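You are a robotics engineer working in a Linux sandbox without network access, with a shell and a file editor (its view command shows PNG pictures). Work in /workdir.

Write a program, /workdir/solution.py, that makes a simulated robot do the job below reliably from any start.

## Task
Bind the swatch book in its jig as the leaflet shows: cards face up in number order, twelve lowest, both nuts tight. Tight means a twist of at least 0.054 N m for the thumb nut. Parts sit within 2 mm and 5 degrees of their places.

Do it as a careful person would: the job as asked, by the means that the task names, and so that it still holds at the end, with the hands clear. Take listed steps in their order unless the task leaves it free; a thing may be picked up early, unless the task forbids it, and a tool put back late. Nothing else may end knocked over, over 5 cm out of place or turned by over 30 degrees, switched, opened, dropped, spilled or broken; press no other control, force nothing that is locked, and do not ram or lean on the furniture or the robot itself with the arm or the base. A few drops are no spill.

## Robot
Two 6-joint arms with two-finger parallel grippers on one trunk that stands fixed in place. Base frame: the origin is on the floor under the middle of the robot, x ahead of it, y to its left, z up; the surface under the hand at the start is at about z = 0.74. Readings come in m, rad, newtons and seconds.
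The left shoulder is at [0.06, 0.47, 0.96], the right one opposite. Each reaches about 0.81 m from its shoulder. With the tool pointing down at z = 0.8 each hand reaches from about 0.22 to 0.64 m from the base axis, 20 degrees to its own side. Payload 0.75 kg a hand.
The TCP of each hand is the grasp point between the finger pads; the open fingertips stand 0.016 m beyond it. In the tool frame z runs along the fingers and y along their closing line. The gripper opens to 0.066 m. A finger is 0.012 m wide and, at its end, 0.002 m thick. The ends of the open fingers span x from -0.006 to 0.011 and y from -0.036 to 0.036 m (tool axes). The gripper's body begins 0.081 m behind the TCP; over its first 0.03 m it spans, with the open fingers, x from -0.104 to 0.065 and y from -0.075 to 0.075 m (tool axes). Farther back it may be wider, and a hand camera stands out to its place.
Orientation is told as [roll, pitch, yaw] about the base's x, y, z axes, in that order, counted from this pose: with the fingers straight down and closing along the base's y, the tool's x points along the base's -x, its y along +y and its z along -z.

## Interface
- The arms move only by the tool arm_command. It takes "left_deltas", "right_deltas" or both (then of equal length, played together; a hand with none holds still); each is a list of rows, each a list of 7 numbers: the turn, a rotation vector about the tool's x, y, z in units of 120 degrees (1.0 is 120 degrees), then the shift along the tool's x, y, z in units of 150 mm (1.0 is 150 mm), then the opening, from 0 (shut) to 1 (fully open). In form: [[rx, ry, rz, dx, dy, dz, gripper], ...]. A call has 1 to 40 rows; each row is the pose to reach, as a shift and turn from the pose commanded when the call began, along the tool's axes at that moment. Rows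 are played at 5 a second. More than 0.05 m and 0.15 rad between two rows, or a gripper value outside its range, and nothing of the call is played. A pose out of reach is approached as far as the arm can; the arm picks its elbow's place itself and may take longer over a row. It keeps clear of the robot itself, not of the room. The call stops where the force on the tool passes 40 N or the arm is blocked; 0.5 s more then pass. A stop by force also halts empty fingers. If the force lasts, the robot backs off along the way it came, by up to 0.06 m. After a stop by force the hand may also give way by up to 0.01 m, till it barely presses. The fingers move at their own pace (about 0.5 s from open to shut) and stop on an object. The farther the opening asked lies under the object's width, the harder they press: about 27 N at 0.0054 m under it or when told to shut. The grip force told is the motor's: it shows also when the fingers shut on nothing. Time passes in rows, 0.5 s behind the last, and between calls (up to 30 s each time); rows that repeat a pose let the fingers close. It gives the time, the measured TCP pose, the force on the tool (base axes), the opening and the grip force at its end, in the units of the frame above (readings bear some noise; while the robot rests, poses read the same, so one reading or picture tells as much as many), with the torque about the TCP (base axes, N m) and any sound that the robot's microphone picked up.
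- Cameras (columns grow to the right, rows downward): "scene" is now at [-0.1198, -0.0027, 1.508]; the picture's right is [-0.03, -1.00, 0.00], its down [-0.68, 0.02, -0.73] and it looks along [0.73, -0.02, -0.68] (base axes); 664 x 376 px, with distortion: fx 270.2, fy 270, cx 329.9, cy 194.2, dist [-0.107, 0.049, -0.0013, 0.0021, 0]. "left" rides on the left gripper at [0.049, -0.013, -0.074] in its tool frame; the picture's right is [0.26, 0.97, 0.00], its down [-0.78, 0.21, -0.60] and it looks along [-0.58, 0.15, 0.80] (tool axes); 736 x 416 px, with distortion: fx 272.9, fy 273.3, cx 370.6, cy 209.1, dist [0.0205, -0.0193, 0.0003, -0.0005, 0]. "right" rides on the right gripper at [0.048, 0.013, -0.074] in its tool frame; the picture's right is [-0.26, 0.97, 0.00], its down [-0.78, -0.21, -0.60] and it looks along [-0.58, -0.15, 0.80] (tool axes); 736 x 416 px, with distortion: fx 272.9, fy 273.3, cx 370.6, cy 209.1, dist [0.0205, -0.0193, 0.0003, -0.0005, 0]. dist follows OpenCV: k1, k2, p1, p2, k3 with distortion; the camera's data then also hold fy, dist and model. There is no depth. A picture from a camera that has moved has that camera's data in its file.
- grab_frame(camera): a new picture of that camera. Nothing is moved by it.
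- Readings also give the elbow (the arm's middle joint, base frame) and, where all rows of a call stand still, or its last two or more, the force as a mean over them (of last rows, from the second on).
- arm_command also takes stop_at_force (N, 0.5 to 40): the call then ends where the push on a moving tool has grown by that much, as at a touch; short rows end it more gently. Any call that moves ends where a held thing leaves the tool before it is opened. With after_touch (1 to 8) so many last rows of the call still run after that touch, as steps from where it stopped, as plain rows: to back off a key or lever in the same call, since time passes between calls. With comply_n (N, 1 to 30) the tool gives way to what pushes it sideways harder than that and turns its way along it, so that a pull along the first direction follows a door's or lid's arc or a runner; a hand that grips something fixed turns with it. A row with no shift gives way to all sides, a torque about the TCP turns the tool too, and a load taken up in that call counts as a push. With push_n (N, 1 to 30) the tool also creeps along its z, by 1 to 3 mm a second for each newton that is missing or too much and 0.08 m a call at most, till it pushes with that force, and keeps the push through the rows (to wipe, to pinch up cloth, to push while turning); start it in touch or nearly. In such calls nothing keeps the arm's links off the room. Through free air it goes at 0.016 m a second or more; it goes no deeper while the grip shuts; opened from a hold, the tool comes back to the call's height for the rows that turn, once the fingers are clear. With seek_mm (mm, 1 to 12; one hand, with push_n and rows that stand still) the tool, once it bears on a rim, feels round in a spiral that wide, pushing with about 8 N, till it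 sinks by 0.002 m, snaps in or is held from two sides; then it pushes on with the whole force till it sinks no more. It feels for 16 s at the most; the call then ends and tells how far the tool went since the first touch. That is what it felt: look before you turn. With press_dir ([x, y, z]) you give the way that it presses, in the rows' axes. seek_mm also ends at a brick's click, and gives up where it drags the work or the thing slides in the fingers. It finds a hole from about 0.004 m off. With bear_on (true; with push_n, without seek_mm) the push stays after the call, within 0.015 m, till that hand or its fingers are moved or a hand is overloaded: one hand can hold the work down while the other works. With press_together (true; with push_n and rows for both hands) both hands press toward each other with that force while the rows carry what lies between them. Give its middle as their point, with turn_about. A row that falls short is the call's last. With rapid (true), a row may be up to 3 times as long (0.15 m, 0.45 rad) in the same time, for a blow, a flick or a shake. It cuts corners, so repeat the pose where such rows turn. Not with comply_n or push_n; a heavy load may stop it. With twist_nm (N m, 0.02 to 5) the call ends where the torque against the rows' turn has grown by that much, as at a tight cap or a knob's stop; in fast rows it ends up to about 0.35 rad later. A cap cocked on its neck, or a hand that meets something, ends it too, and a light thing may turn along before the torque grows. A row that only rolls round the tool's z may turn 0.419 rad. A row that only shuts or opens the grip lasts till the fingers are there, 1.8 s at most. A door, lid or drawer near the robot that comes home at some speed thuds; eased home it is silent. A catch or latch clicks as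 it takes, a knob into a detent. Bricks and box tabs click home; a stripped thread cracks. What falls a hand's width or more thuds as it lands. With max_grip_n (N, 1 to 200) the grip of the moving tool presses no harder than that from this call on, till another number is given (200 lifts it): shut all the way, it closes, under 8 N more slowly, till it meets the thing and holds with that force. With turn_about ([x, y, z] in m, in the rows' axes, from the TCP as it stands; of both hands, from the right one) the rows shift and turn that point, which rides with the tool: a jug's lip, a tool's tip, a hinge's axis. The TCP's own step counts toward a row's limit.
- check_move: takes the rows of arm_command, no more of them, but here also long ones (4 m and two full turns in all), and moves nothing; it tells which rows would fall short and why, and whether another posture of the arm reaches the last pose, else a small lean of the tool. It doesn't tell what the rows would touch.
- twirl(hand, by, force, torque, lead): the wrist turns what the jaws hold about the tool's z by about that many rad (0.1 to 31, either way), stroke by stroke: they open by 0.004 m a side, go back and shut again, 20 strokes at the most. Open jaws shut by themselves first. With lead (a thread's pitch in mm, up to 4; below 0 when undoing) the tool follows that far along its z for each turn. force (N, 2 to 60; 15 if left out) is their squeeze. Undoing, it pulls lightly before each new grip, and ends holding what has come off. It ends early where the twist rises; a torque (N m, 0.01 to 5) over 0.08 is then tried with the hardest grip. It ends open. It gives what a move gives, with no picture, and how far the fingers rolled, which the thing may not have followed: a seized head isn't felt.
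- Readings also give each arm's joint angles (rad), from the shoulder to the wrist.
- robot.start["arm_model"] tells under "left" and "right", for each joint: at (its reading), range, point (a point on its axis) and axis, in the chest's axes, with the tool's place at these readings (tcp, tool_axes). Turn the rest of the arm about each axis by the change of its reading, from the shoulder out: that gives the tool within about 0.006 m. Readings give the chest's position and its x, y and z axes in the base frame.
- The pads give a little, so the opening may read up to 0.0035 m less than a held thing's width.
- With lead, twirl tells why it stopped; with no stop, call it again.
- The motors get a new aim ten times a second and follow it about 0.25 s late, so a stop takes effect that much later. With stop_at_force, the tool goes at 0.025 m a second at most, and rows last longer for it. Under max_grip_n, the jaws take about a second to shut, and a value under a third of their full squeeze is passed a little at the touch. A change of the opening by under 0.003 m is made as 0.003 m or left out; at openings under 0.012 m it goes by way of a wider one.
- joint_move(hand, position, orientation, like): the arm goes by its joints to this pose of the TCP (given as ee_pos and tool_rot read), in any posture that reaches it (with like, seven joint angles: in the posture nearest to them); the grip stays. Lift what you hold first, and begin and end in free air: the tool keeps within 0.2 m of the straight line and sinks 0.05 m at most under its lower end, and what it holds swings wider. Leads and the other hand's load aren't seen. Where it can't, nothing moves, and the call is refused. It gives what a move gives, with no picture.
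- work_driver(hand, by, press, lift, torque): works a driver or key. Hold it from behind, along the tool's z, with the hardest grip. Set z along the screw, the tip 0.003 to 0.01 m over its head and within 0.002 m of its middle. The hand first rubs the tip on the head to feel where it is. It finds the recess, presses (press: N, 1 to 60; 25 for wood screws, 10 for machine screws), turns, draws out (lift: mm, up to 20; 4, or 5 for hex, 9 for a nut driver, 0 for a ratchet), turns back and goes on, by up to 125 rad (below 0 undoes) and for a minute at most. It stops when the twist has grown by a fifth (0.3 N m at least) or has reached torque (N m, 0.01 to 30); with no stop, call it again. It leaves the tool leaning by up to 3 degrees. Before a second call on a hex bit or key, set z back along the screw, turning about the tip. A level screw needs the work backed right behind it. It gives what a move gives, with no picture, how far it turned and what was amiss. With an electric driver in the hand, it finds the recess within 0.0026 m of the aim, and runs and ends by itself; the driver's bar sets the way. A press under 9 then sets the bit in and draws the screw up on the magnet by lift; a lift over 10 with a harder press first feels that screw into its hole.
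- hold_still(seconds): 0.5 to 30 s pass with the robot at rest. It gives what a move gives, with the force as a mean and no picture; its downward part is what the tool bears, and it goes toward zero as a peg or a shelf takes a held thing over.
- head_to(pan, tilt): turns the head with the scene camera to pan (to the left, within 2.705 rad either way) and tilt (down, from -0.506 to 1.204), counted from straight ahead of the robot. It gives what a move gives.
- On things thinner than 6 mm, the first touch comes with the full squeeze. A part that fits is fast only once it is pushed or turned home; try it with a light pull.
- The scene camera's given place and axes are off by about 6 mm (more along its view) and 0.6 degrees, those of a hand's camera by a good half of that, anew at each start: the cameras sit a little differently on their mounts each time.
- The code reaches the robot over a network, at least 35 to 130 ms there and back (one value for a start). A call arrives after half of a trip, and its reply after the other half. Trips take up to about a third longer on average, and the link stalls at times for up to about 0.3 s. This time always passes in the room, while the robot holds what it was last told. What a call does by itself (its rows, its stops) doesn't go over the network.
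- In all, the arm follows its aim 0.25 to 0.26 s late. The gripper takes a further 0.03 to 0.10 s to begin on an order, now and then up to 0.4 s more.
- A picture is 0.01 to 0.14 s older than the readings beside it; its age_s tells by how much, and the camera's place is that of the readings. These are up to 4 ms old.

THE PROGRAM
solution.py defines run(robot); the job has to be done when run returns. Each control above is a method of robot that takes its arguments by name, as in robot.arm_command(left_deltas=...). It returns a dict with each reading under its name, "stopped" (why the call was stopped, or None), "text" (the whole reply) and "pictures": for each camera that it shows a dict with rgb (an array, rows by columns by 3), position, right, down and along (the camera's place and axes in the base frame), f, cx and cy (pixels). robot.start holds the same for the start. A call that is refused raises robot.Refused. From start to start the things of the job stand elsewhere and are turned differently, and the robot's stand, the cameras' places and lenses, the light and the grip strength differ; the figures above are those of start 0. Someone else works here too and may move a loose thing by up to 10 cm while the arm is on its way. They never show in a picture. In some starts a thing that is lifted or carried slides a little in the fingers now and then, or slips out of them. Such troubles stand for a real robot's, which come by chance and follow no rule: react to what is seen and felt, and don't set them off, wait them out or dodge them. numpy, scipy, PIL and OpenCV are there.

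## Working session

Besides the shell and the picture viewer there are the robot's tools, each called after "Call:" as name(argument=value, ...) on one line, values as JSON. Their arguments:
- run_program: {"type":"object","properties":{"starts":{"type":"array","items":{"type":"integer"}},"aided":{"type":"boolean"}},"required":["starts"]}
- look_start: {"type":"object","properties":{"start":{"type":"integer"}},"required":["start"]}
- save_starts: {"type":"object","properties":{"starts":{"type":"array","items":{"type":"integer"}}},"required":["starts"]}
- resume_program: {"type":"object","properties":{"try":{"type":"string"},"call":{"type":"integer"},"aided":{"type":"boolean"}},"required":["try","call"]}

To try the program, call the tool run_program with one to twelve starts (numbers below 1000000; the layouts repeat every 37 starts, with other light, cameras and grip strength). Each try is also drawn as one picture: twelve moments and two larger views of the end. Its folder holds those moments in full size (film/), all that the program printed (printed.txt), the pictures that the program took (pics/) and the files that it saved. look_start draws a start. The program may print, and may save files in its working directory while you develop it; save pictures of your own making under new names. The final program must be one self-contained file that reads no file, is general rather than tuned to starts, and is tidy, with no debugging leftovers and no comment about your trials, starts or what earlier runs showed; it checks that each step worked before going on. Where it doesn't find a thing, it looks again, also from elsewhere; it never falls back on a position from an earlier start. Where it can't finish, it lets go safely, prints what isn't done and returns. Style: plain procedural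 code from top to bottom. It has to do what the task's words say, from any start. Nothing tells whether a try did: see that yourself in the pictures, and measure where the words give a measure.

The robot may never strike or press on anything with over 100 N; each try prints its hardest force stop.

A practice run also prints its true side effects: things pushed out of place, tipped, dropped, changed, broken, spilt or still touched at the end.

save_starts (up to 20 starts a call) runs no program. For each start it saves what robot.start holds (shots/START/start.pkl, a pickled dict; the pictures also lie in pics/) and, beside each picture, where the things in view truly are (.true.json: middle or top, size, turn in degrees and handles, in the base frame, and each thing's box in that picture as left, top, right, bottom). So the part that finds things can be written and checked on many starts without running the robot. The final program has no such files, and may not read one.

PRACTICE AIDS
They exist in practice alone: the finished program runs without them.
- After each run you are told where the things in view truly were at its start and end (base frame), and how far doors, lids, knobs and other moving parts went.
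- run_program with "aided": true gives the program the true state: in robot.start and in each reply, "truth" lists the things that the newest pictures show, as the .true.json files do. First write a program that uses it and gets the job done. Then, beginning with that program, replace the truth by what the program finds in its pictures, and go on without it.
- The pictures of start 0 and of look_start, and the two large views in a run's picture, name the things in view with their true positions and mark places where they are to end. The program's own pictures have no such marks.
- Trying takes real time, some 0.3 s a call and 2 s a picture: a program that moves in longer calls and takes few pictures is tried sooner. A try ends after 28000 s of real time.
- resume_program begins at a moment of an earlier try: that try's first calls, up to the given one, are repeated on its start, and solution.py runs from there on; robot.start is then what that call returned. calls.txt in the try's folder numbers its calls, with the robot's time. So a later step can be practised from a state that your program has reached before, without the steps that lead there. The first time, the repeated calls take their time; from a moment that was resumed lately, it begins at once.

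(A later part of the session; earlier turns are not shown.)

```bash
cd /workdir && ls && wc -l src/*.py
```

```text
__pycache__
an1.py
an2.py
an3.py
an4.py
an5.py
an6.py
an7.py
an8.py
b36.py
bo.py
book.py
boxfit.py
build.sh
col.pkl
dev.py
dry.py
dry2.py
e1.py
e2.py
e3.py
e4.py
e5.py
ed.py
fing.pkl
fing.py
j1.py
l.sh
lay.py
lg.sh
ly.py
ly2.py
ly3.py
main_dev.py
main_log.py
mont.py
nd.py
nf.py
nf2.py
nf3.py
nf4.py
nf5.py
nr.pkl
nr.py
nr2.py
nz.py
off.py
pics
reach.py
rect.py
res.sh
runs
shots
show.py
solution.py
src
src_v1
src_v2
src_v3
start0
t1.py
t10.py
t11.py
t12.py
t13.py
t14.py
t15.py
t2.py
t3.py
t4.py
t5.py
t6.py
t7.py
t8.py
t9.py
tab.py
tr.sh
vis.py
  103 src/a_head.py
  290 src/b_arm.py
  212 src/c_vision.py
  208 src/d_shapes.py
  117 src/e_survey.py
  243 src/f_find.py
  157 src/g_plan.py
  201 src/h_hand.py
  296 src/i_book.py
  205 src/j_job.py
 2032 total
```

```bash
cd /workdir && ls runs | tail -8 && cat l.sh && grep -n "TROUBLE\|CHECKPOINT" runs/033_start51/log.txt | cut -c1-200 | tail -40
```

```text
032_start47
032_start54
032_start56
032_start58
032_start61
032_start72
033_start39
033_start51
# l.sh RUN [from] [count]
grep -v '^ ' runs/$1/log.txt | grep -vE 'settle|lower|rollback' | sed 's/  */ /g; s/ r[0-9]* v/ v/' | cut -c1-${W:-170} | tail -n +${2:-1} | head -${3:-60}
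8:[96 180s r137 v45] CHECKPOINT found real 137s
22:[137 259s r193 v53] CHECKPOINT drawn real 193s
41:[182 330s r257 v62] CHECKPOINT back cover real 257s
53:[207 368s r290 v67] CHECKPOINT card 12 real 290s
70:[246 422s r353 v74] CHECKPOINT card 11 real 353s
86:[272 462s r397 v81] CHECKPOINT card 10 real 397s
98:[296 499s r438 v86] CHECKPOINT card 9 real 438s
115:[336 551s r509 v93] CHECKPOINT card 8 real 509s
131:[365 594s r567 v100] CHECKPOINT card 7 real 567s
148:[412 657s r660 v107] CHECKPOINT card 6 real 660s
164:[439 697s r723 v114] CHECKPOINT card 5 real 723s
181:[478 756s r798 v121] CHECKPOINT card 4 real 798s
193:[504 790s r847 v126] CHECKPOINT card 3 real 847s
209:[533 831s r917 v133] CHECKPOINT card 2 real 917s
221:[565 875s r994 v138] CHECKPOINT card 1 real 994s
243:[616 949s r1202 v147] CHECKPOINT front cover real 1202s
247:[628 972s r1218 v148] TROUBLE the fingers have missed the spine bar; trying again
248:[628 972s r1218 v148] CHECKPOINT upset real 1218s
255:[648 1012s r1247 v154] TROUBLE the fingers have missed the spine bar; trying again
256:[648 1012s r1247 v154] CHECKPOINT upset real 1247s
263:[671 1052s r1276 v160] TROUBLE the fingers have missed the spine bar; trying again
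264:[671 1052s r1276 v160] CHECKPOINT upset real 1276s
271:[691 1091s r1304 v166] TROUBLE the fingers have missed the spine bar; trying again
272:[691 1091s r1304 v166] CHECKPOINT upset real 1304s
279:[713 1130s r1335 v172] TROUBLE the fingers have missed the spine bar; trying again
280:[713 1130s r1335 v172] CHECKPOINT upset real 1335s
287:[733 1166s r1363 v178] TROUBLE the fingers have missed the spine bar; trying again
288:[733 1166s r1363 v178] CHECKPOINT upset real 1363s
295:[753 1201s r1391 v184] TROUBLE the fingers have missed the spine bar; trying again
296:[753 1201s r1391 v184] CHECKPOINT upset real 1391s
303:[773 1237s r1418 v190] TROUBLE the fingers have missed the spine bar; trying again
304:[773 1237s r1418 v190] CHECKPOINT upset real 1418s
311:[793 1272s r1447 v196] TROUBLE the fingers have missed the spine bar; trying again
312:[793 1272s r1447 v196] CHECKPOINT upset real 1447s
```

```bash
cd /workdir && sed -n 243,264p runs/033_start51/log.txt | cut -c1-330; cat src/g_plan.py
```

```text
[616 949s r1202 v147] CHECKPOINT front cover real 1202s
[616 949s r1202 v147] TAKE spine bar right cost2.3 lean10 at [ 0.    0.   -3.18] w18 o32
[618 959s r1208 v148] sight spine bar True s0.98/0.98/1.00 [ 435.88 -468.19   10.22] y-2.6 t2.1 d [-1.25  0.38 -0.6 ]  true [ 439. -473.    8.] y-3.0 t0 
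[627 970s r1216 v148] lower 2 [ 1.99 -0.01  6.81]
[628 972s r1218 v148] TROUBLE the fingers have missed the spine bar; trying again
[628 972s r1218 v148] CHECKPOINT upset real 1218s
[634 984s r1226 v150] close front cover 0.96 s0.98/0.98/0.81 [414.26 -83.64  67.67] y91.0 t0.0  true [420. -88.  67.] y91.0 t0
[636 988s r1229 v151] BOARD right board [0. 0.] 0.0
[640 996s r1234 v153] close spine bar 0.99 s0.99/0.99/0.97 [ 433.86 -467.63   10.48] y-4.2 t2.2  true [ 437. -472.    8.] y-4.0 t0
[640 996s r1235 v153] TAKE spine bar right cost2.0 lean20 at [ 0.    0.   -2.39] w18 o32
[643 1004s r1240 v154] sight spine bar True s0.99/0.99/1.00 [ 433.63 -468.07    9.75] y-4.0 t2.1 d [-0.23 -0.44 -0.74]  true [ 437. -472.    8.] y-4.0 t0 
[647 1010s r1244 v154] lower 2 [ 2.83 -0.75  6.22]
[648 1012s r1247 v154] TROUBLE the fingers have missed the spine bar; trying again
[648 1012s r1247 v154] CHECKPOINT upset real 1247s
[654 1025s r1256 v156] close front cover 0.96 s0.98/0.98/0.80 [414.35 -83.48  67.67] y91.0 t0.0  true [420. -88.  67.] y91.0 t0
[656 1029s r1259 v157] BOARD right board [0. 0.] 0.0
[660 1036s r1264 v159] close spine bar 0.96 s0.97/0.97/0.93 [ 430.6  -467.52   10.57] y-4.6 t2.4  true [ 434. -472.    8.] y-5.0 t0
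[660 1036s r1264 v159] TAKE spine bar right cost1.2 lean5 at [ 0.    0.   -3.59] w18 o32
[663 1041s r1267 v160] sight spine bar True s0.93/0.93/1.00 [ 430.68 -467.43   10.49] y-4.4 t2.3 d [ 0.08  0.1  -0.08]  true [ 434. -472.    8.] y-5.0 t0 
[670 1050s r1274 v160] lower 2 [5.36 1.25 8.32]
[671 1052s r1276 v160] TROUBLE the fingers have missed the spine bar; trying again
[671 1052s r1276 v160] CHECKPOINT upset real 1276s
# ---------------------------------------------------------------- planning grasps

# Points on one finger (y from its inner face) and on the gripper's body, in the tool frame.
FINGER_POINTS = np.array([(x, y, z) for z, xs, out in ((15.5, (-1, 3.5, 8.3), 2.3), (10, (-3, 3.5, 9.5), 4.8),
                                                       (2, (-6, 2, 11), 8), (-8, (-9.5, 2, 13), 12), (-20, (-14, -4, 6, 16), 17),
                                                       (-35, (-19, -7, 6, 19), 24), (-50, (-24, -8, 10, 30), 30))
                          for x in xs for y in (0, out / 2, out)]) * MM
BODY_POINTS = np.array([(x, y, z) for x in (-104, -70, -35, 0, 35, 65) for y in range(-75, 76, 25) for z in (-81, -111)]
                       + [(x, y, -68) for x in (35, 50, 65) for y in (-30, 0, 30)]) * MM
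HOVER = 30 * MM                                 # of the fingertips over a thing, for a last look
LEANS = np.arange(-50, 51, 5) * DEG


def ground(job, points, margin=0.0, without=()):
    """The height of whatever stands on the table at or within a margin of the points."""
    heights, flat = np.full(points.shape[:-1], TABLE), points[..., :2].reshape(-1, 2)
    for thing in job.things:
        if thing.T is None or thing in without \
                or norm(np.clip(thing.T[:2, 3], flat.min(0), flat.max(0)) - thing.T[:2, 3]) > thing.shape.radius + margin:
            continue
        into = inv(thing.T[:2, :2]).T
        for z, box in thing.shape.tops:
            origin = apply(thing.T, UP * z)
            local = (points[..., :2] - origin[:2]) @ into
            top = origin[2] + local @ thing.T[2, :2]
            heights = np.where(inside(local[..., 0], local[..., 1], box, margin), np.maximum(heights, top), heights)
    return heights


def footprint(shape, spacing=4 * MM):
    """Points all over a part's face."""
    xs, ys = (np.linspace(*ends, int(np.ptp(ends) / spacing) + 1) for ends in shape.box.reshape(2, 2))
    return np.array([(x, y, 0.0) for x in xs for y in ys])


def finger_points(opening):
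    return np.vstack([(FINGER_POINTS + (0, opening / 2, 0)) * (1, side, 1) for side in (1, -1)])


def is_clear(job, points, margin, without=()):
    return np.all(points[:, 2] > ground(job, points, margin, without) - 0.6 * MM)


def headroom(job, arm, T, margin):
    """How far a hand at T would have to rise for itself and its load to clear what stands within a margin."""
    load = apply(arm.in_hand, footprint(arm.held.shape, 10 * MM) - UP * arm.held.shape.thick)
    points = apply(T, np.vstack([load, finger_points(arm.opening), BODY_POINTS]))
    return (ground(job, points, margin, [job.leaflet]) - points[:, 2]).max()


def crowding(job, thing, hand, width, opening):
    """A cost that grows as the fingers come closer to other things; endless if the hand would hit one."""
    if is_clear(job, apply(hand, BODY_POINTS) - UP * 8 * MM, 12 * MM):
        for cost, margin in ((0.0, 2.9 * MM), (1.0, 1.9 * MM), (3.0, 0.9 * MM)):
            if is_clear(job, apply(hand, finger_points(opening)), margin) \
                    and is_clear(job, apply(hand, finger_points(width)), margin, book_of(job)[1:] if thing.placed else [thing]):
                return cost
    return np.inf


def strain(arm, hand, rise):
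    """A cost that grows as the arm nears its limits at a pose and up to a rise above it; endless beyond them."""
    farthest = max(stretch(arm, hand), stretch(arm, shifted(hand, z=rise)))
    if farthest > REACH or too_near(hand) or abs(rolled := roll_and_lean(arm, hand)[0]) > 165 * DEG:
        return np.inf
    away, sense = wrist_centre(hand) - arm.shoulder, np.sign(arm.axes[0, 2])
    q = joints_for(arm, hand, np.r_[sense * np.arctan2(away[1], away[0]), arm.home[1:3], 0, arm.home[4], -sense * rolled])
    if off_by(hand, true_pose(arm, q)) > 0.5 * MM or q[1] > arm.limits[1, 1] - 1.5 * DEG or q[4] < 12 * DEG \
            or abs(q[5]) > 168 * DEG:
        return np.inf
    return max(0.0, farthest - REACH + 0.025) / 0.012 + max(0.0, 30 * DEG - q[4]) / (10 * DEG) + (rolled / np.pi) ** 2


def within_reach(arm, hand, pivot):
    """A hand pose, pitched a little about its closing line through a pivot if the arm is too short for it."""
    for angle in np.array([0, 3, -3, 6, -6, 9, -9]) * DEG:
        pitched = pose(pivot, turn(hand[:3, 1] * angle)) @ pose(-pivot) @ hand
        if strain(arm, pitched, 15 * MM) < np.inf:
            return pitched
    raise Trouble(f"the {arm.held.name} has shifted too far in the fingers")


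def grasps(job, thing, leans=LEANS, grips=None):
    """All ways to take a thing that the arms are long enough for, in its own frame, the best first."""
    options = []
    for hold, lean in itertools.product(grips or thing.shape.grips, leans):
        across = turn(UP * hold.yaw)[:, 1]
        for rank, depth in enumerate(hold.depths):
            hand = hand_pose(hold.at + UP * (4.7 * MM * abs(np.sin(lean)) - depth), hold.yaw, across * lean)
            hand = hand @ pose(UP * hold.inset)
            if thing.shape is NUT:
                hand = hand @ pose(TIP - NUT_AXIS)
            options += [Record(arm=arm, hand=hand, width=hold.width, opening=hold.opening, depth=depth, firm=hold.firm,
                               rise=max(depth, 6 * MM),
                               cost=hold.cost + 0.7 * rank + (lean / (22 * DEG)) ** 2, effort=None)
                        for arm in job.arms if stretch(arm, thing.T @ hand) < REACH]
    return sorted(options, key=lambda option: option.cost)


def weigh_pickup(job, thing, option):
    """Work out, once, what it costs to get the fingers to a grasp and how far they open for it."""
    if option.effort is None:
        hand, option.effort = thing.T @ option.hand, np.inf
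        start = strain(option.arm, hand, option.rise + HOVER)
        for extra, opening in ((0.0, option.opening), (0.8, option.width + 6 * MM)):
            if start + extra < option.effort:
                effort = start + extra + crowding(job, thing, hand, option.width, opening)
                if effort < option.effort:
                    option.effort, option.opening = effort, opening
    return option.effort


def plan_grasp(job, thing, options, goals, landing=False):
    """The best of the grasps with which the hand also gets to one of the goals; or None.

    With landing, the thing is only set down at the goal, where the fingers need room too.
    """
    best, least, patience = None, np.inf, 40
    for option in options:
        if option.cost >= least or not patience:
            break
        arm = option.arm
        ends = [k for k, goal in enumerate(goals) if stretch(arm, goal @ option.hand) < REACH and (landing or option.firm)]
        if not ends or option.cost + weigh_pickup(job, thing, option) >= least:
            continue
        patience -= landing
        for k in ends:
            hand = goals[k] @ option.hand
            cost = option.cost + option.effort + strain(arm, hand, 0.06)
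            if cost < least and not (landing and crowding(job, thing, hand, option.width, option.opening) > 0):
                best, least = Record(**vars(option), goal=k, total=cost), cost
    return best


def free_spots(job, thing, yaw):
    """Poses at which a part would lie flat and free on the boards, on the cards or on the book's front cover."""
    shape, spots = thing.shape, []
    loose = [other for other in job.parts if not other.placed and other is not thing]
    sheets, small = ([other for other in loose if (other.shape in (CARD, FRONT)) == flat] for flat in (True, False))
    areas = [(board.T, board.shape.box - np.sign(board.shape.box) * 19 * MM) for board in job.boards]
    areas += [(job.front.T, rectangle(22, 0, 15, 0))] * job.front.placed
    centres = np.vstack([apply(T, footprint(Record(box=box), 14 * MM)) for T, box in areas])
    face = footprint(shape, 5 * MM if shape.box is PLATE else 3 * MM)
    points = centres[:, None] + apply(level_pose(0, 0, 0, yaw), face)
    levels = ground(job, points, 7 * MM, [thing]).max(1)
    borne = ground(job, points, -1.5 * MM, [thing]) > levels[:, None] - 1 * MM
    on_cards, crowded = ((ground(job, points, margin, [other for other in job.things if other not in others]) > TABLE).any(1)
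                         for margin, others in ((12 * MM, sheets), (16 * MM, small)))
    spread = 0.4 * shape.box[1::2] + (8 * MM * (shape is BACK), 0)
    quarters = [np.all(face[:, :2] * signs > spread, axis=1) for signs in itertools.product((1, -1), repeat=2)]
    free = (levels > TABLE + 3 * MM) & ~crowded & (~on_cards | (shape is BACK))
    for centre, level, touching, covering in zip(centres[free], levels[free], borne[free], on_cards[free]):
        if all(touching[quarter].any() for quarter in quarters):
            spots.append((0.2 * covering - 0.1 * touching.mean(), level_pose(*centre[:2], level + shape.thick, yaw)))
    return spots
```

```bash
cd /workdir && cat src/a_head.py src/h_hand.py
```

```text
"""Bind the swatch book in its jig: back cover, cards 12 to 1, front cover, spine bar, two thumb nuts.

Lengths are in metres and poses are 4 x 4 matrices in the base frame.  A flat part's frame lies in the
middle of its upper face, with x toward the spine and z up.
"""
import contextlib
import itertools
from types import SimpleNamespace

import cv2
import numpy as np
from scipy.linalg import block_diag
from scipy.optimize import least_squares, linear_sum_assignment
from scipy.spatial.transform import Rotation

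MM = 0.001
DEG = np.pi / 180
UP = np.array([0.0, 0.0, 1.0])
TABLE = 0.74


class Record(SimpleNamespace):
    """Named values; two records are equal only if they are the same."""
    __eq__, __ne__, __hash__ = object.__eq__, object.__ne__, object.__hash__


class Trouble(Exception):
    """A step cannot be finished."""


class Lost(Trouble):
    """A thing is nowhere on the table."""


class Moved(Trouble):
    """A thing was found, but not quite where the plan has it."""


# ---------------------------------------------------------------- geometry

inv = np.linalg.inv
norm = np.linalg.norm


def turn(vector):
    return cv2.Rodrigues(np.asarray(vector, float))[0]


def turn_vector(R):
    return Rotation.from_matrix(R).as_rotvec()


def pose(place=(0, 0, 0), R=np.eye(3)):
    T = np.eye(4)
    T[:3, :3], T[:3, 3] = R, place
    return T


def level_pose(x, y, z, yaw):
    return pose((x, y, z), turn(UP * yaw))


def shifted(T, x=0.0, y=0.0, z=0.0):
    """T moved along the base's axes."""
    return pose(T[:3, 3] + (x, y, z), T[:3, :3])


def nudged(T, step):
    """T moved by step[:3] and turned about its own origin by step[3:], both in the base's axes."""
    return pose(T[:3, 3] + step[:3], turn(step[3:6]) @ T[:3, :3])


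def difference(A, B):
    """The step that nudges B into A."""
    return np.r_[A[:3, 3] - B[:3, 3], turn_vector(A[:3, :3] @ B[:3, :3].T)]


def apply(T, points):
    return np.asarray(points, float) @ T[:3, :3].T + T[:3, 3]


def unit(v):
    return v / np.maximum(norm(v, axis=-1, keepdims=True), 1e-12)


def wrap(angle):
    return (angle + np.pi) % (2 * np.pi) - np.pi


def yaw_of(T):
    return np.arctan2(T[1, 0], T[0, 0])


def tilt_of(T):
    return np.arccos(np.clip(abs(T[2, 2]), 0, 1))


def turn_onto(a, b):
    """The shortest turn that takes direction a to direction b, as a vector."""
    axis = np.cross(a, b)
    return unit(axis) * np.arctan2(norm(axis), a @ b)


# ---------------------------------------------------------------- handling

def nut_in_hand(arm, seen):
    """One picture hardly tells how far off a nut is: it has kept its height in the fingers or has slid straight down."""
    ray = seen[:3, 3] - arm.mount[:3, 3]
    level = shifted(seen, *ray * (arm.in_hand[2, 3] - seen[2, 3]) / ray[2])
    across = level[0, 3] - arm.in_hand[0, 3]
    return shifted(level, *-ray * across / ray[0]) if across > 1.3 * MM else level


def fit_in_hand(job, arm):
    """Measure how the hand holds its thing.  Gives the view, with the thing masked out."""
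    view, thing = hand_view(arm), arm.held
    doubt = np.r_[3 * MM, 0.4 * MM + 0.02 * abs(arm.in_hand[0, 3]), 1.5 * MM, 1.5 * DEG, 3 * DEG, 1.5 * DEG]
    fits = [fit_thing(job, [view], thing, arm.T @ arm.in_hand, doubt, True)]
    if fits[0].score < SURE:
        slips = [pose(np.array(shift) * MM) for shift in ((5, 0, 0), (-5, 0, 0), (0, 0, 5), (0, 0, -5))]
        slips += [pose(TIP, turn((0, angle * DEG, 0))) @ pose(-TIP) for angle in (-24, -12, 12, 24) if thing.shape is not NUT]
        fits[0].score += 0.06
        fits = ranked(fits + [fit_thing(job, [view], thing, arm.T @ slip @ arm.in_hand, doubt, True) for slip in slips])
    if fits[0].score < 0.62:
        raise Trouble(f"the hand does not show the {thing.name} as it should")
    seen = inv(arm.T) @ fits[0].T
    arm.in_hand = nut_in_hand(arm, seen) if thing.shape is NUT else seen
    mask_out(view, apply(fits[0].T, corners_of(thing.shape)), 3)
    return view


def way_out(job, thing):
    """The shortest slide that brings a thing out from under others."""
    face = apply(thing.T, footprint(thing.shape))
    below = [other for other in job.things if other.shape not in (CARD, FRONT) or other.placed or other is thing]
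    for length, angle in itertools.product(np.arange(0, 60, 5) * MM, ALL_ROUND):
        slide = length * np.array([np.cos(angle), np.sin(angle), 0])
        if np.all(ground(job, face + slide, 1 * MM + 2 * MM * (length > 0), below) < face[:, 2] + 3 * MM):
            return slide
    return np.zeros(3)


def reach_for(job, thing, grasp):
    """Look at a thing from above its grasp, and bring the fingers down to that."""
    arm, planned, shape = grasp.arm, thing.T, thing.shape
    choose_opening(arm, grasp.opening)
    travel(job, arm, shifted(planned @ grasp.hand, z=grasp.rise + HOVER))
    if thing in job.parts:
        if not sight(job, view_of(job, arm, thing), thing):
            raise Trouble(f"the {thing.name} is not where it was")
        if thing.shape is not shape or off_by(planned @ grasp.hand, thing.T @ grasp.hand, finger_points(grasp.opening)[:9]) > 6 * MM:
            raise Moved(f"the {thing.name} lies a little differently")
    hand = thing.T @ grasp.hand
    creep(arm, shifted(hand, z=grasp.rise + 17 * MM), 5 * MM)
    settle(arm, shifted(hand, z=grasp.rise + 5 * MM), (1.0 if thing in job.nuts or thing.placed else 1.5) * MM)
    lower(arm, hand)


def is_gripping(arm, width):
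    return -4.5 * MM < arm.opening - width < 2.5 * MM


def take_hold(job, thing, grasp):
    reach_for(job, thing, grasp)
    set_grip(grasp.arm, 0, thing.shape.force)
    if not is_gripping(grasp.arm, grasp.width):
        raise Trouble(f"the fingers have missed the {thing.name}")


def lift(job, arm):
    """Raise the held thing straight up until it is clear of what is beside it."""
    creep(arm, shifted(arm.T, z=max(15 * MM, headroom(job, arm, arm.T, 3 * MM) + 6 * MM)), 5 * MM, free=False)


def pick(job, thing, grasp):
    arm = grasp.arm
    take_hold(job, thing, grasp)
    slide = way_out(job, thing)
    arm.held, arm.in_hand, arm.grasp = thing, inv(grasp.hand), grasp
    arm.in_hand[[0, 2], 3] = (inv(arm.T) @ thing.T)[[0, 2], 3]
    arm.origin, thing.T = shifted(thing.T, *slide), None
    if slide.any():
        creep(arm, shifted(arm.T, *slide[:2], 1 * MM), free=False)
    lift(job, arm)
    fit_in_hand(job, arm)


def let_go(arm, rise=35 * MM):
    """Open the fingers and draw them straight up."""
    if arm.held:
        arm.held.T, arm.held = arm.T @ arm.in_hand, None
    set_grip(arm, max(arm.grip, arm.opening + 10 * MM))
    move(arm, shifted(arm.T, z=rise), step=8 * MM)


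def set_down(job, arm, spot):
    thing = arm.held
    travel(job, arm, shifted(spot @ inv(arm.in_hand), z=25 * MM))
    fit_in_hand(job, arm)
    hand = within_reach(arm, spot @ inv(arm.in_hand), spot[:3, 3])
    creep(arm, shifted(hand, z=16 * MM), 5 * MM)
    settle(arm, shifted(hand, z=8 * MM), 2 * MM)
    lower(arm, hand)
    let_go(arm)
    thing.T = level_pose(*thing.T[:2, 3], spot[2, 3], yaw_of(thing.T))
    if not sight(job, view_of(job, arm, thing), thing):
        raise Trouble(f"the {thing.name} does not lie where it was put")


def rake(job, thing):
    """Press the shut fingertips on a small part that lies too far off to be gripped, and draw it toward the robot."""
    arm = nearer_arm(job, thing.T[:3, 3])
    point = min(apply(thing.T, thing.shape.marks), key=lambda point: norm(point - arm.shoulder))
    hand = leant_into_reach(arm, hand_pose(point + UP * 2 * MM, facing_yaw(arm, point)), point)
    reach_for(job, thing, Record(arm=arm, hand=inv(thing.T) @ hand, opening=0.0, rise=6 * MM))
    face = apply(thing.T, footprint(thing.shape))
    way = min(([-0.08, y, 0] for y in (0, 0.035, -0.035)), key=lambda way: ground(job, face + way, 5 * MM, [thing]).max())
    creep(arm, shifted(arm.T, z=-3 * MM), free=False)
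    creep(arm, shifted(arm.T, *way[:2], -6 * MM), 4 * MM, free=False)
    let_go(arm)
    thing.T = shifted(thing.T, *0.8 * np.array(way))
    locate(job, thing)


def put_aside(job, thing, goals=None, leans=LEANS):
    """Move a part to a free spot; with goals, to one from which a new grasp takes it there."""
    yaws = [yaw_of(thing.T)] if thing in job.nuts else [yaw_of(job.jig.T), yaw_of(thing.T)]
    handy = job.jig.T[:3, 3] if job.front.placed else nearer_arm(job, thing.T[:3, 3]).shoulder * (1, 0.6, 1) + (0.28, 0, 0)
    spots = [(cost + norm(spot[:2, 3] - handy[:2]) + 0.2 * k, spot) for k, yaw in enumerate(yaws)
             for cost, spot in free_spots(job, thing, yaw)]
    tried, choice, here, options = [], None, thing.T, grasps(job, thing)
    for _, spot in sorted(spots, key=lambda spot: spot[0]):
        if any(off_by(spot, other, HOLES) < 0.035 for other in tried + [here]) or len(tried) > 15:
            continue
        tried.append(spot)
        ends = [spot @ turned for turned in thing.shape.turns]
        grasp = plan_grasp(job, thing, options, ends, landing=True)
        if not grasp and not choice and thing.shape is LYING_NUT and (shift := plan_grasp(job, thing, options, [spot], True)):
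            choice = shift, spot
        if grasp:
            thing.T = spot
            onward = goals is None or plan_grasp(job, thing, grasps(job, thing, leans), goals)
            thing.T = here
            if onward or not choice:
                choice = grasp, ends[grasp.goal]
            if onward:
                break
    if not choice and thing.shape in (BAR, NUT) and here[0, 3] > 0.5:
        rake(job, thing)
        raise Moved(f"the {thing.name} has been drawn nearer")
    if not choice:
        raise Trouble(f"there is no way to take the {thing.name}")
    pick(job, thing, choice[0])
    set_down(job, choice[0].arm, choice[1])


def put_back(job, arm):
    """Lay the held thing where it came from or, if it lay badly there, on a free spot near by."""
    spot, grasp = arm.origin, arm.grasp
    if tilt_of(spot) > 4 * DEG or spot[2, 3] > ON_RAILS + 15 * MM or arm.held.shape is NUT:
        spots = sorted((free for _, free in free_spots(job, arm.held, yaw_of(spot))), key=lambda free: off_by(free, spot))
        spot = next((free for free in spots if strain(arm, free @ grasp.hand, HOVER) < np.inf), spot)
    lift(job, arm)
    travel(job, arm, shifted(spot @ grasp.hand, z=25 * MM))
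    lower(arm, shifted(spot @ grasp.hand, z=1 * MM))


def free_hands(job):
    """Put back what a hand still holds, and draw the open hands up."""
    for arm in job.arms:
        if arm.held:
            set_grip(arm, 0, arm.held.shape.force)
            if is_gripping(arm, arm.grasp.width):
                put_back(job, arm)
        if arm.grip == 0 or apply(arm.T, TIP)[2] < FREE_AIR - 10 * MM:
            let_go(arm)


def persist(job, thing, step, *arguments, attempts=10):
    """Try a step with a thing until it works.  After a mishap the hands are freed and the thing is looked for."""
    upset, losses = False, 0
    for attempts_left in reversed(range(attempts)):
        try:
            if upset:
                recover(job, thing)
            return step(job, *arguments)
        except Trouble as trouble:
            losses += isinstance(trouble, Lost)
            if not attempts_left or losses == 2:
                raise
            upset = not isinstance(trouble, Moved)
            if upset:
                print(f"{trouble}; trying again")


def recover(job, thing):
    free_hands(job)
    if thing is job.jig or thing in job.parts:
        locate_book(job)
    if thing in job.parts and not thing.placed:
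        locate_board(job, min(job.boards, key=lambda board: off_by(board.T, thing.T)))
        locate(job, thing)
```

```bash
cd /workdir && cat src/b_arm.py; ls runs/033_start51/pics | tail -60 | head -30; cat show.py | head -40
```

```text
# ---------------------------------------------------------------- the arms

JOINTS = [0, 1, 3, 4, 5, 6]                     # the third of the seven readings is no joint
FINGERS_DOWN = np.diag([1.0, -1.0, -1.0])       # tool axes at yaw 0
WRIST = 0.2                                     # from the wrist's centre to the TCP
REACH = 0.592                                   # from the shoulder to the wrist's centre, elbow still bent
FULL_OPENING = 0.066
TIP = np.array([3.5, 0.0, 15.5]) * MM           # middle between the fingertips, tool frame
NUT_AXIS = np.array([2.5, 0.0, 15.5]) * MM      # where the axis of a held nut passes between them
FREE_AIR = TABLE + 0.1                          # over the posts and nuts of the book in its jig


def read_pose(reply, side):
    R = Rotation.from_euler("xyz", reply[side + "_tool_rot"]).as_matrix() @ np.diag([-1.0, 1.0, -1.0])
    return pose(reply[side + "_ee_pos"], R)


def camera_pose(picture):
    axes = np.stack([picture["right"], picture["down"], picture["along"]], 1)
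    return pose(picture["position"], Rotation.from_matrix(axes).as_matrix())


def make_arm(robot, side):
    start = robot.start
    model, chest = start["arm_model"][side], np.array(start["chest position"])
    arm = Record(robot=robot, side=side, home=np.array(model["at"])[JOINTS],
                 limits=np.array(model["range"])[JOINTS], points=np.array(model["point"])[JOINTS] + chest,
                 axes=unit(np.array(model["axis"])[JOINTS]),
                 tool=pose(model["tcp"] + chest, Rotation.from_matrix(np.array(model["tool_axes"]).T).as_matrix()),
                 aim=read_pose(start, side), grip=FULL_OPENING, held=None, in_hand=None, adrift=False)
    arm.shoulder = arm.points[1]
    arm.nominal_mount = inv(arm.aim) @ camera_pose(start["pictures"][side])
    set_errors(arm, np.zeros(18))
    # A joint rests at its aim minus bias, and short of that by slack; both are learnt on the way.
    arm.bias, arm.slack = np.array([[0, -0.4, 0.3, 0, -0.2, 0], [0.3, 0.7, 0.55, 0.2, 0.25, 0.3]]) * DEG
    take_reading(arm, start)
    return arm


def set_errors(arm, errors):
    """Take on 18 corrections: of the arm's footing, of its joints' zeros and of its camera's mount."""
    arm.footing = nudged(pose(arm.shoulder), errors[:6]) @ pose(-arm.shoulder)
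    arm.errors, arm.zeros = errors, errors[6:12]
    arm.mount = nudged(arm.nominal_mount, errors[12:])


def forward(arm, q):
    """The tool's pose at joint angles q, and the Jacobian there."""
    T, axes, points = np.eye(4), np.empty((6, 3)), np.empty((6, 3))
    for k in range(6):
        axes[k], points[k] = T[:3, :3] @ arm.axes[k], T[:3, :3] @ arm.points[k] + T[:3, 3]
        R = turn(arm.axes[k] * (q[k] - arm.home[k]))
        T = T @ pose(arm.points[k] - R @ arm.points[k], R)
    T = T @ arm.tool
    return T, np.vstack([np.cross(axes, T[:3, 3] - points).T, axes.T])


def inverse(arm, T, q, zeros=0.0):
    """The joint angles near q that give pose T, or come closest to it."""
    for _ in range(25):
        now, J = forward(arm, q + zeros)
        miss = difference(T, now)
        if np.abs(miss).max() < 1e-5:
            break
        step = np.linalg.solve(J.T @ J + 1e-6 * np.eye(6), J.T @ miss)
        q = np.clip(q + step / max(1.0, np.abs(step).max() / 0.4), *arm.limits.T + [[0.012], [-0.012]])
    return q


def true_pose(arm, q):
    return arm.footing @ forward(arm, q + arm.zeros)[0]


def joints_for(arm, T, q):
    return inverse(arm, inv(arm.footing) @ T, q, arm.zeros)


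def take_reading(arm, reply):
    arm.q = inverse(arm, read_pose(reply, arm.side), np.array(reply[arm.side + "_joint angles"])[JOINTS])
    arm.T = true_pose(arm, arm.q)
    arm.opening = reply[arm.side + "_opening"]
    arm.reply = reply


def wrist_centre(T):
    return T[:3, 3] - WRIST * T[:3, 2]


def stretch(arm, T):
    return norm(wrist_centre(T) - arm.shoulder)


def hand_pose(tips, yaw, lean=(0, 0, 0)):
    """The pose with the fingertips at a point, the camera on the side of yaw, then leant by a turn vector."""
    R = turn(lean) @ turn(UP * yaw) @ FINGERS_DOWN
    return pose(np.asarray(tips) - R @ TIP, R)


def roll_and_lean(arm, T):
    """A hand pose as the wrist's roll away from its middle position, and the lean."""
    lean = turn_onto(-UP, T[:3, 2])
    return wrap(yaw_of(turn(-lean) @ T[:3, :3]) - facing_yaw(arm, wrist_centre(T))), lean


def facing_yaw(arm, point):
    """The yaw at which the hand has its camera toward its shoulder."""
    return np.arctan2(*(arm.shoulder - point)[1::-1])


def too_near(T):
    """Would the gripper meet the robot's body?"""
    x, _, z = apply(T, (0, 0, -0.09))
    return x < 0.25 and z < TABLE + 0.23


def leant_into_reach(arm, T, pivot):
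    """T leant about a point as far as it takes to reach it."""
    axis = np.array([0, 1.0, 0]) if too_near(T) else unit(np.cross(pivot - arm.shoulder, UP))
    for angle in np.arange(0, 56, 2) * DEG:
        leant = pose(pivot, turn(axis * angle)) @ pose(-pivot) @ T
        if stretch(arm, leant) <= REACH - 0.02 and not too_near(leant):
            break
    return leant


def way_between(arm, A, B, step):
    """Poses on a straight way from A to B.  The hand rolls the way round that its wrist allows."""
    (roll_a, lean_a), (roll_b, lean_b) = roll_and_lean(arm, A), roll_and_lean(arm, B)
    yaw_a, yaw_b = (yaw_of(turn(-lean) @ T[:3, :3]) for lean, T in ((lean_a, A), (lean_b, B)))
    swing = roll_b - roll_a + wrap(yaw_b - yaw_a - roll_b + roll_a)
    tips_a, tips_b = apply(A, TIP), apply(B, TIP)
    count = int(max(norm(tips_b - tips_a) / step, np.hypot(swing, norm(lean_b - lean_a)) / 0.09)) + 1
    return [hand_pose(tips_a + t * (tips_b - tips_a), yaw_a + t * swing, lean_a + t * (lean_b - lean_a))
            for t in np.arange(1, count + 1) / count]


def lose_aim(arm):
    """Estimate the commanded pose after the robot has changed it."""
    arm.aim, arm.adrift = forward(arm, arm.q + arm.bias)[0], True


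def renew_aim(arm):
    """In free air, command the aim outright, so that it is known exactly again."""
    angles = Rotation.from_matrix(arm.aim[:3, :3] @ np.diag([-1.0, 1.0, -1.0])).as_euler("xyz")
    with contextlib.suppress(arm.robot.Refused):
        take_reading(arm, arm.robot.joint_move(hand=arm.side, position=arm.aim[:3, 3].tolist(), orientation=angles.tolist(),
                                               like=np.insert(arm.q, 2, 0.0).tolist()))
        arm.adrift = False


def command(arm, aims, **options):
    """Command the aims, one to a row, and tell if all of them were in reach."""
    for first in range(0, len(aims), 40):
        part = aims[first:first + 40]
        steps = [inv(arm.aim) @ aim for aim in part]
        rows = [[*map(float, np.r_[turn_vector(S[:3, :3]) / (120 * DEG), S[:3, 3] / 0.15]), arm.grip / FULL_OPENING]
                for S in steps]
        try:
            reply = arm.robot.arm_command(**{arm.side + "_deltas": rows}, **options)
        except arm.robot.Refused as refusal:
            raise Trouble(f"the {arm.side} arm refuses a move: {refusal}") from None
        take_reading(arm, reply)
        arm.aim = part[-1]
        if reply["stopped"] or "out of reach" in reply["text"]:
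            lose_aim(arm)
            if reply["stopped"]:
                raise Trouble(reply["stopped"].split(";")[0])
            return False
    return True


def play(arm, way):
    """Command a way of joint angles, with rows put between those that are too far apart."""
    aims = [arm.aim]
    for q in way:
        last, step = aims[-1], difference(forward(arm, q)[0], aims[-1])
        count = int(max(norm(step[:3]) / 0.045, norm(step[3:]) / 0.14)) + 1
        aims += [nudged(last, step * k / count) for k in range(1, count + 1)]
    return command(arm, aims[1:])


def joint_way(arm, goals, step):
    """Joint angles along straight ways through the goals."""
    way, T = [arm.q], arm.T
    for goal in goals:
        for waypoint in way_between(arm, T, goal, step):
            way.append(joints_for(arm, waypoint, way[-1]))
        T = goal
    return way[1:]


def move(arm, *goals, step=0.03):
    """Go briskly through the goals, as far as they are in reach.  The hand ends some millimetres off."""
    play(arm, [q + arm.bias for q in joint_way(arm, goals, step)])


def creep(arm, goal, step=2.5 * MM, free=True):
    """Go slowly to a goal, leading each joint by what friction holds it back.  Moves in free air teach that lead."""
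    way = joint_way(arm, [goal], step)
    sense = np.tanh((way[-1] - arm.q) / (0.07 * DEG))
    if not play(arm, [q + arm.bias + arm.slack * sense for q in way]):
        raise Trouble(f"the {arm.side} arm falls short")
    if free:
        lag = np.clip(way[-1] - arm.q, -0.6 * DEG, 0.6 * DEG)
        arm.bias = np.clip(arm.bias + 0.28 * lag, -1.5 * DEG, 1.5 * DEG)
        arm.slack = np.clip(arm.slack + 0.22 * lag * sense, 0.1 * DEG, 1.3 * DEG)


def off_by(goal, T, points=TIP, weights=1.0):
    """How far points of something at T are from where the goal has them."""
    return norm((apply(goal, points) - apply(T, points)) * weights, axis=-1).max()


def settle(arm, goal, tolerance=1.5 * MM, points=TIP, tries=6):
    """Creep until the readings have the hand at the goal; the height counts for less."""
    for _ in range(tries):
        creep(arm, goal)
        if off_by(goal, arm.T, points, (1, 1, 0.4)) < tolerance:
            return


def lower(arm, goal, step=2.5 * MM):
    """Creep down to a goal at which the hand may touch something, and press a little if it falls short."""
    creep(arm, goal, step, free=False)
    short = arm.T[2, 3] - goal[2, 3]
    if short > 0.7 * MM:
        creep(arm, shifted(goal, z=-min(short, 2.5 * MM)), free=False)


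def set_grip(arm, opening, force=200):
    arm.grip = float(np.clip(opening, 0, FULL_OPENING))
    command(arm, [arm.aim], max_grip_n=force)


def wrist_roll(arm):
    """How far the last joint has rolled the hand about its own z."""
    return arm.q[5] * np.sign(arm.axes[5] @ arm.tool[:3, 2])


def roll(arm, angle, about=NUT_AXIS):
    """Roll the hand along its own z about a point, and give the twist that the wrist then holds."""
    count = int(abs(angle) / 0.41) + 1
    command(arm, [arm.aim @ pose(about, turn(UP * angle * k / count)) @ pose(-about) for k in range(1, count + 1)])
    return -np.dot(arm.reply[arm.side + "_ft_torque"], arm.T[:3, 2])


def roll_back(arm, angle):
    """Roll the empty hand to an angle.  That shakes the other joints to where they truly rest, which teaches their bias."""
    q = arm.q
    move(arm, arm.T)
    roll(arm, angle - wrist_roll(arm))
    arm.bias[:5] = np.clip(arm.bias - 0.8 * (arm.q - q), -1.5 * DEG, 1.5 * DEG)[:5]


def aloft(T):
    """T raised until the fingertips pass over everything."""
    return shifted(T, z=max(0.0, FREE_AIR - apply(T, TIP)[2]))


def choose_opening(arm, opening):
    """Set the opening for the next moves, once the fingers are clear of whatever is still between them."""
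    if abs(opening - arm.grip) > 1 * MM and apply(arm.T, TIP)[2] < FREE_AIR - 5 * MM:
        move(arm, aloft(arm.T))
    arm.grip = opening


def park(arm):
    """Draw the hand up and out of the way of the other arm."""
    rest = hand_pose((0.3, arm.shoulder[1], 0.95), np.pi)
    if norm(rest[:3, 3] - arm.T[:3, 3]) > 0.03:
        move(arm, aloft(arm.T), rest, step=0.04)


def travel(job, arm, goal):
    """Bring a hand to a pose, with the other arm parked.  An empty hand goes high; a load goes no higher than it must."""
    for other in job.arms:
        if other is not arm:
            park(other)
    if arm.adrift and not arm.held:
        move(arm, aloft(arm.T))
        renew_aim(arm)
    if arm.held:
        way = [arm.T] + way_between(arm, arm.T, goal, 0.03)
        levels = np.array([T[2, 3] + headroom(job, arm, T, 25 * MM) + 20 * MM for T in way])
        move(arm, *[shifted(T, z=max(0.0, levels[max(k - 1, 0):k + 2].max() - T[2, 3])) for k, T in enumerate(way)], goal,
             step=0.04)
    else:
        move(arm, aloft(arm.T), aloft(goal), goal)


774_right.json
774_right.png
776_right.json
776_right.png
778_right.json
778_right.png
780_right.json
780_right.png
783_right.json
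783_right.png
786_right.json
786_right.png
795_right.json
795_right.png
797_right.json
797_right.png
799_right.json
799_right.png
801_right.json
801_right.png
803_right.json
803_right.png
806_right.json
806_right.png
815_right.json
815_right.png
817_right.json
817_right.png
820_right.json
820_right.png
# show.py run cols scale idx...   (views from log.pkl, with mask outline and fits); env CROP=x0,y0,x1,y1
from dev import *
import os
def outline(v,sc=1):
    im=cv2.resize(v.rgb.astype(np.uint8),None,fx=sc,fy=sc,interpolation=cv2.INTER_AREA if sc<1 else cv2.INTER_CUBIC)
    for s,T in getattr(v,'marks',[])*(not os.environ.get('PLAIN')):
        shape=SH[s] if isinstance(s,str) else (posts_shape if s<.041 else barred_posts_shape)(HOLES,s)
        for e in shape.edges(apply(inv(T),v.T[:3,3])):
            for u in project(v,apply(T,e[:,:3])): cv2.circle(im,tuple(((u+.5)*sc-.5).round().astype(int)),int(sc>=1),(0,255,0) if isinstance(s,str) else (255,0,255),-1)
    return im
def grid(ims,cols,out):
    H=max(i.shape[0] for i in ims);W=max(i.shape[1] for i in ims);M=np.zeros(((len(ims)+cols-1)//cols*H,cols*W,3),np.uint8)
    for k,i in enumerate(ims): M[k//cols*H:k//cols*H+i.shape[0],k%cols*W:k%cols*W+i.shape[1]]=i
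    cv2.imwrite(out,M[...,::-1])
if __name__=='__main__':
    L=pickle.load(open(f'runs/{sys.argv[1]}/log.pkl','rb'));cols=int(sys.argv[2]);sc=float(sys.argv[3]);ims=[]
    idx=[]
    for a in sys.argv[4:]: idx+=list(range(*map(int,a.split(':')))) if ':' in a else [int(a)]
    for k in idx:
        v=load_view(L['views'][k]);im=outline(v,sc)
        if os.environ.get('CROP'): a,b,c,d=(int(int(x)*sc) for x in os.environ['CROP'].split(','));im=im[b:d,a:c].copy()
        cv2.putText(im,f'{k} {v.side} {v.tag}',(4,im.shape[0]-6),0,.5,(255,0,255),1);ims.append(im)
    grid(ims,cols,'pics/m.png')
```

```bash
cd /workdir && PLAIN=1 python show.py 033_start51 2 1 147 153 152 159 && grep -n "arm_command" runs/033_start51/calls.txt | sed -n '1,2p' ; awk '$1>=617 && $1<=629' runs/033_start51/calls.txt | cut -c1-250
```

```text
1:1 3.0 s arm_command
3:3 5.7 s arm_command
617 958.6 s arm_command
618 958.8 s grab_frame
619 960.5 s arm_command
620 962.3 s arm_command
621 963.4 s arm_command
622 964.4 s arm_command
623 965.5 s arm_command
624 966.3 s arm_command
625 967.3 s arm_command
626 968.7 s arm_command
627 970.2 s arm_command
628 972.0 s arm_command
629 972.9 s arm_command
```

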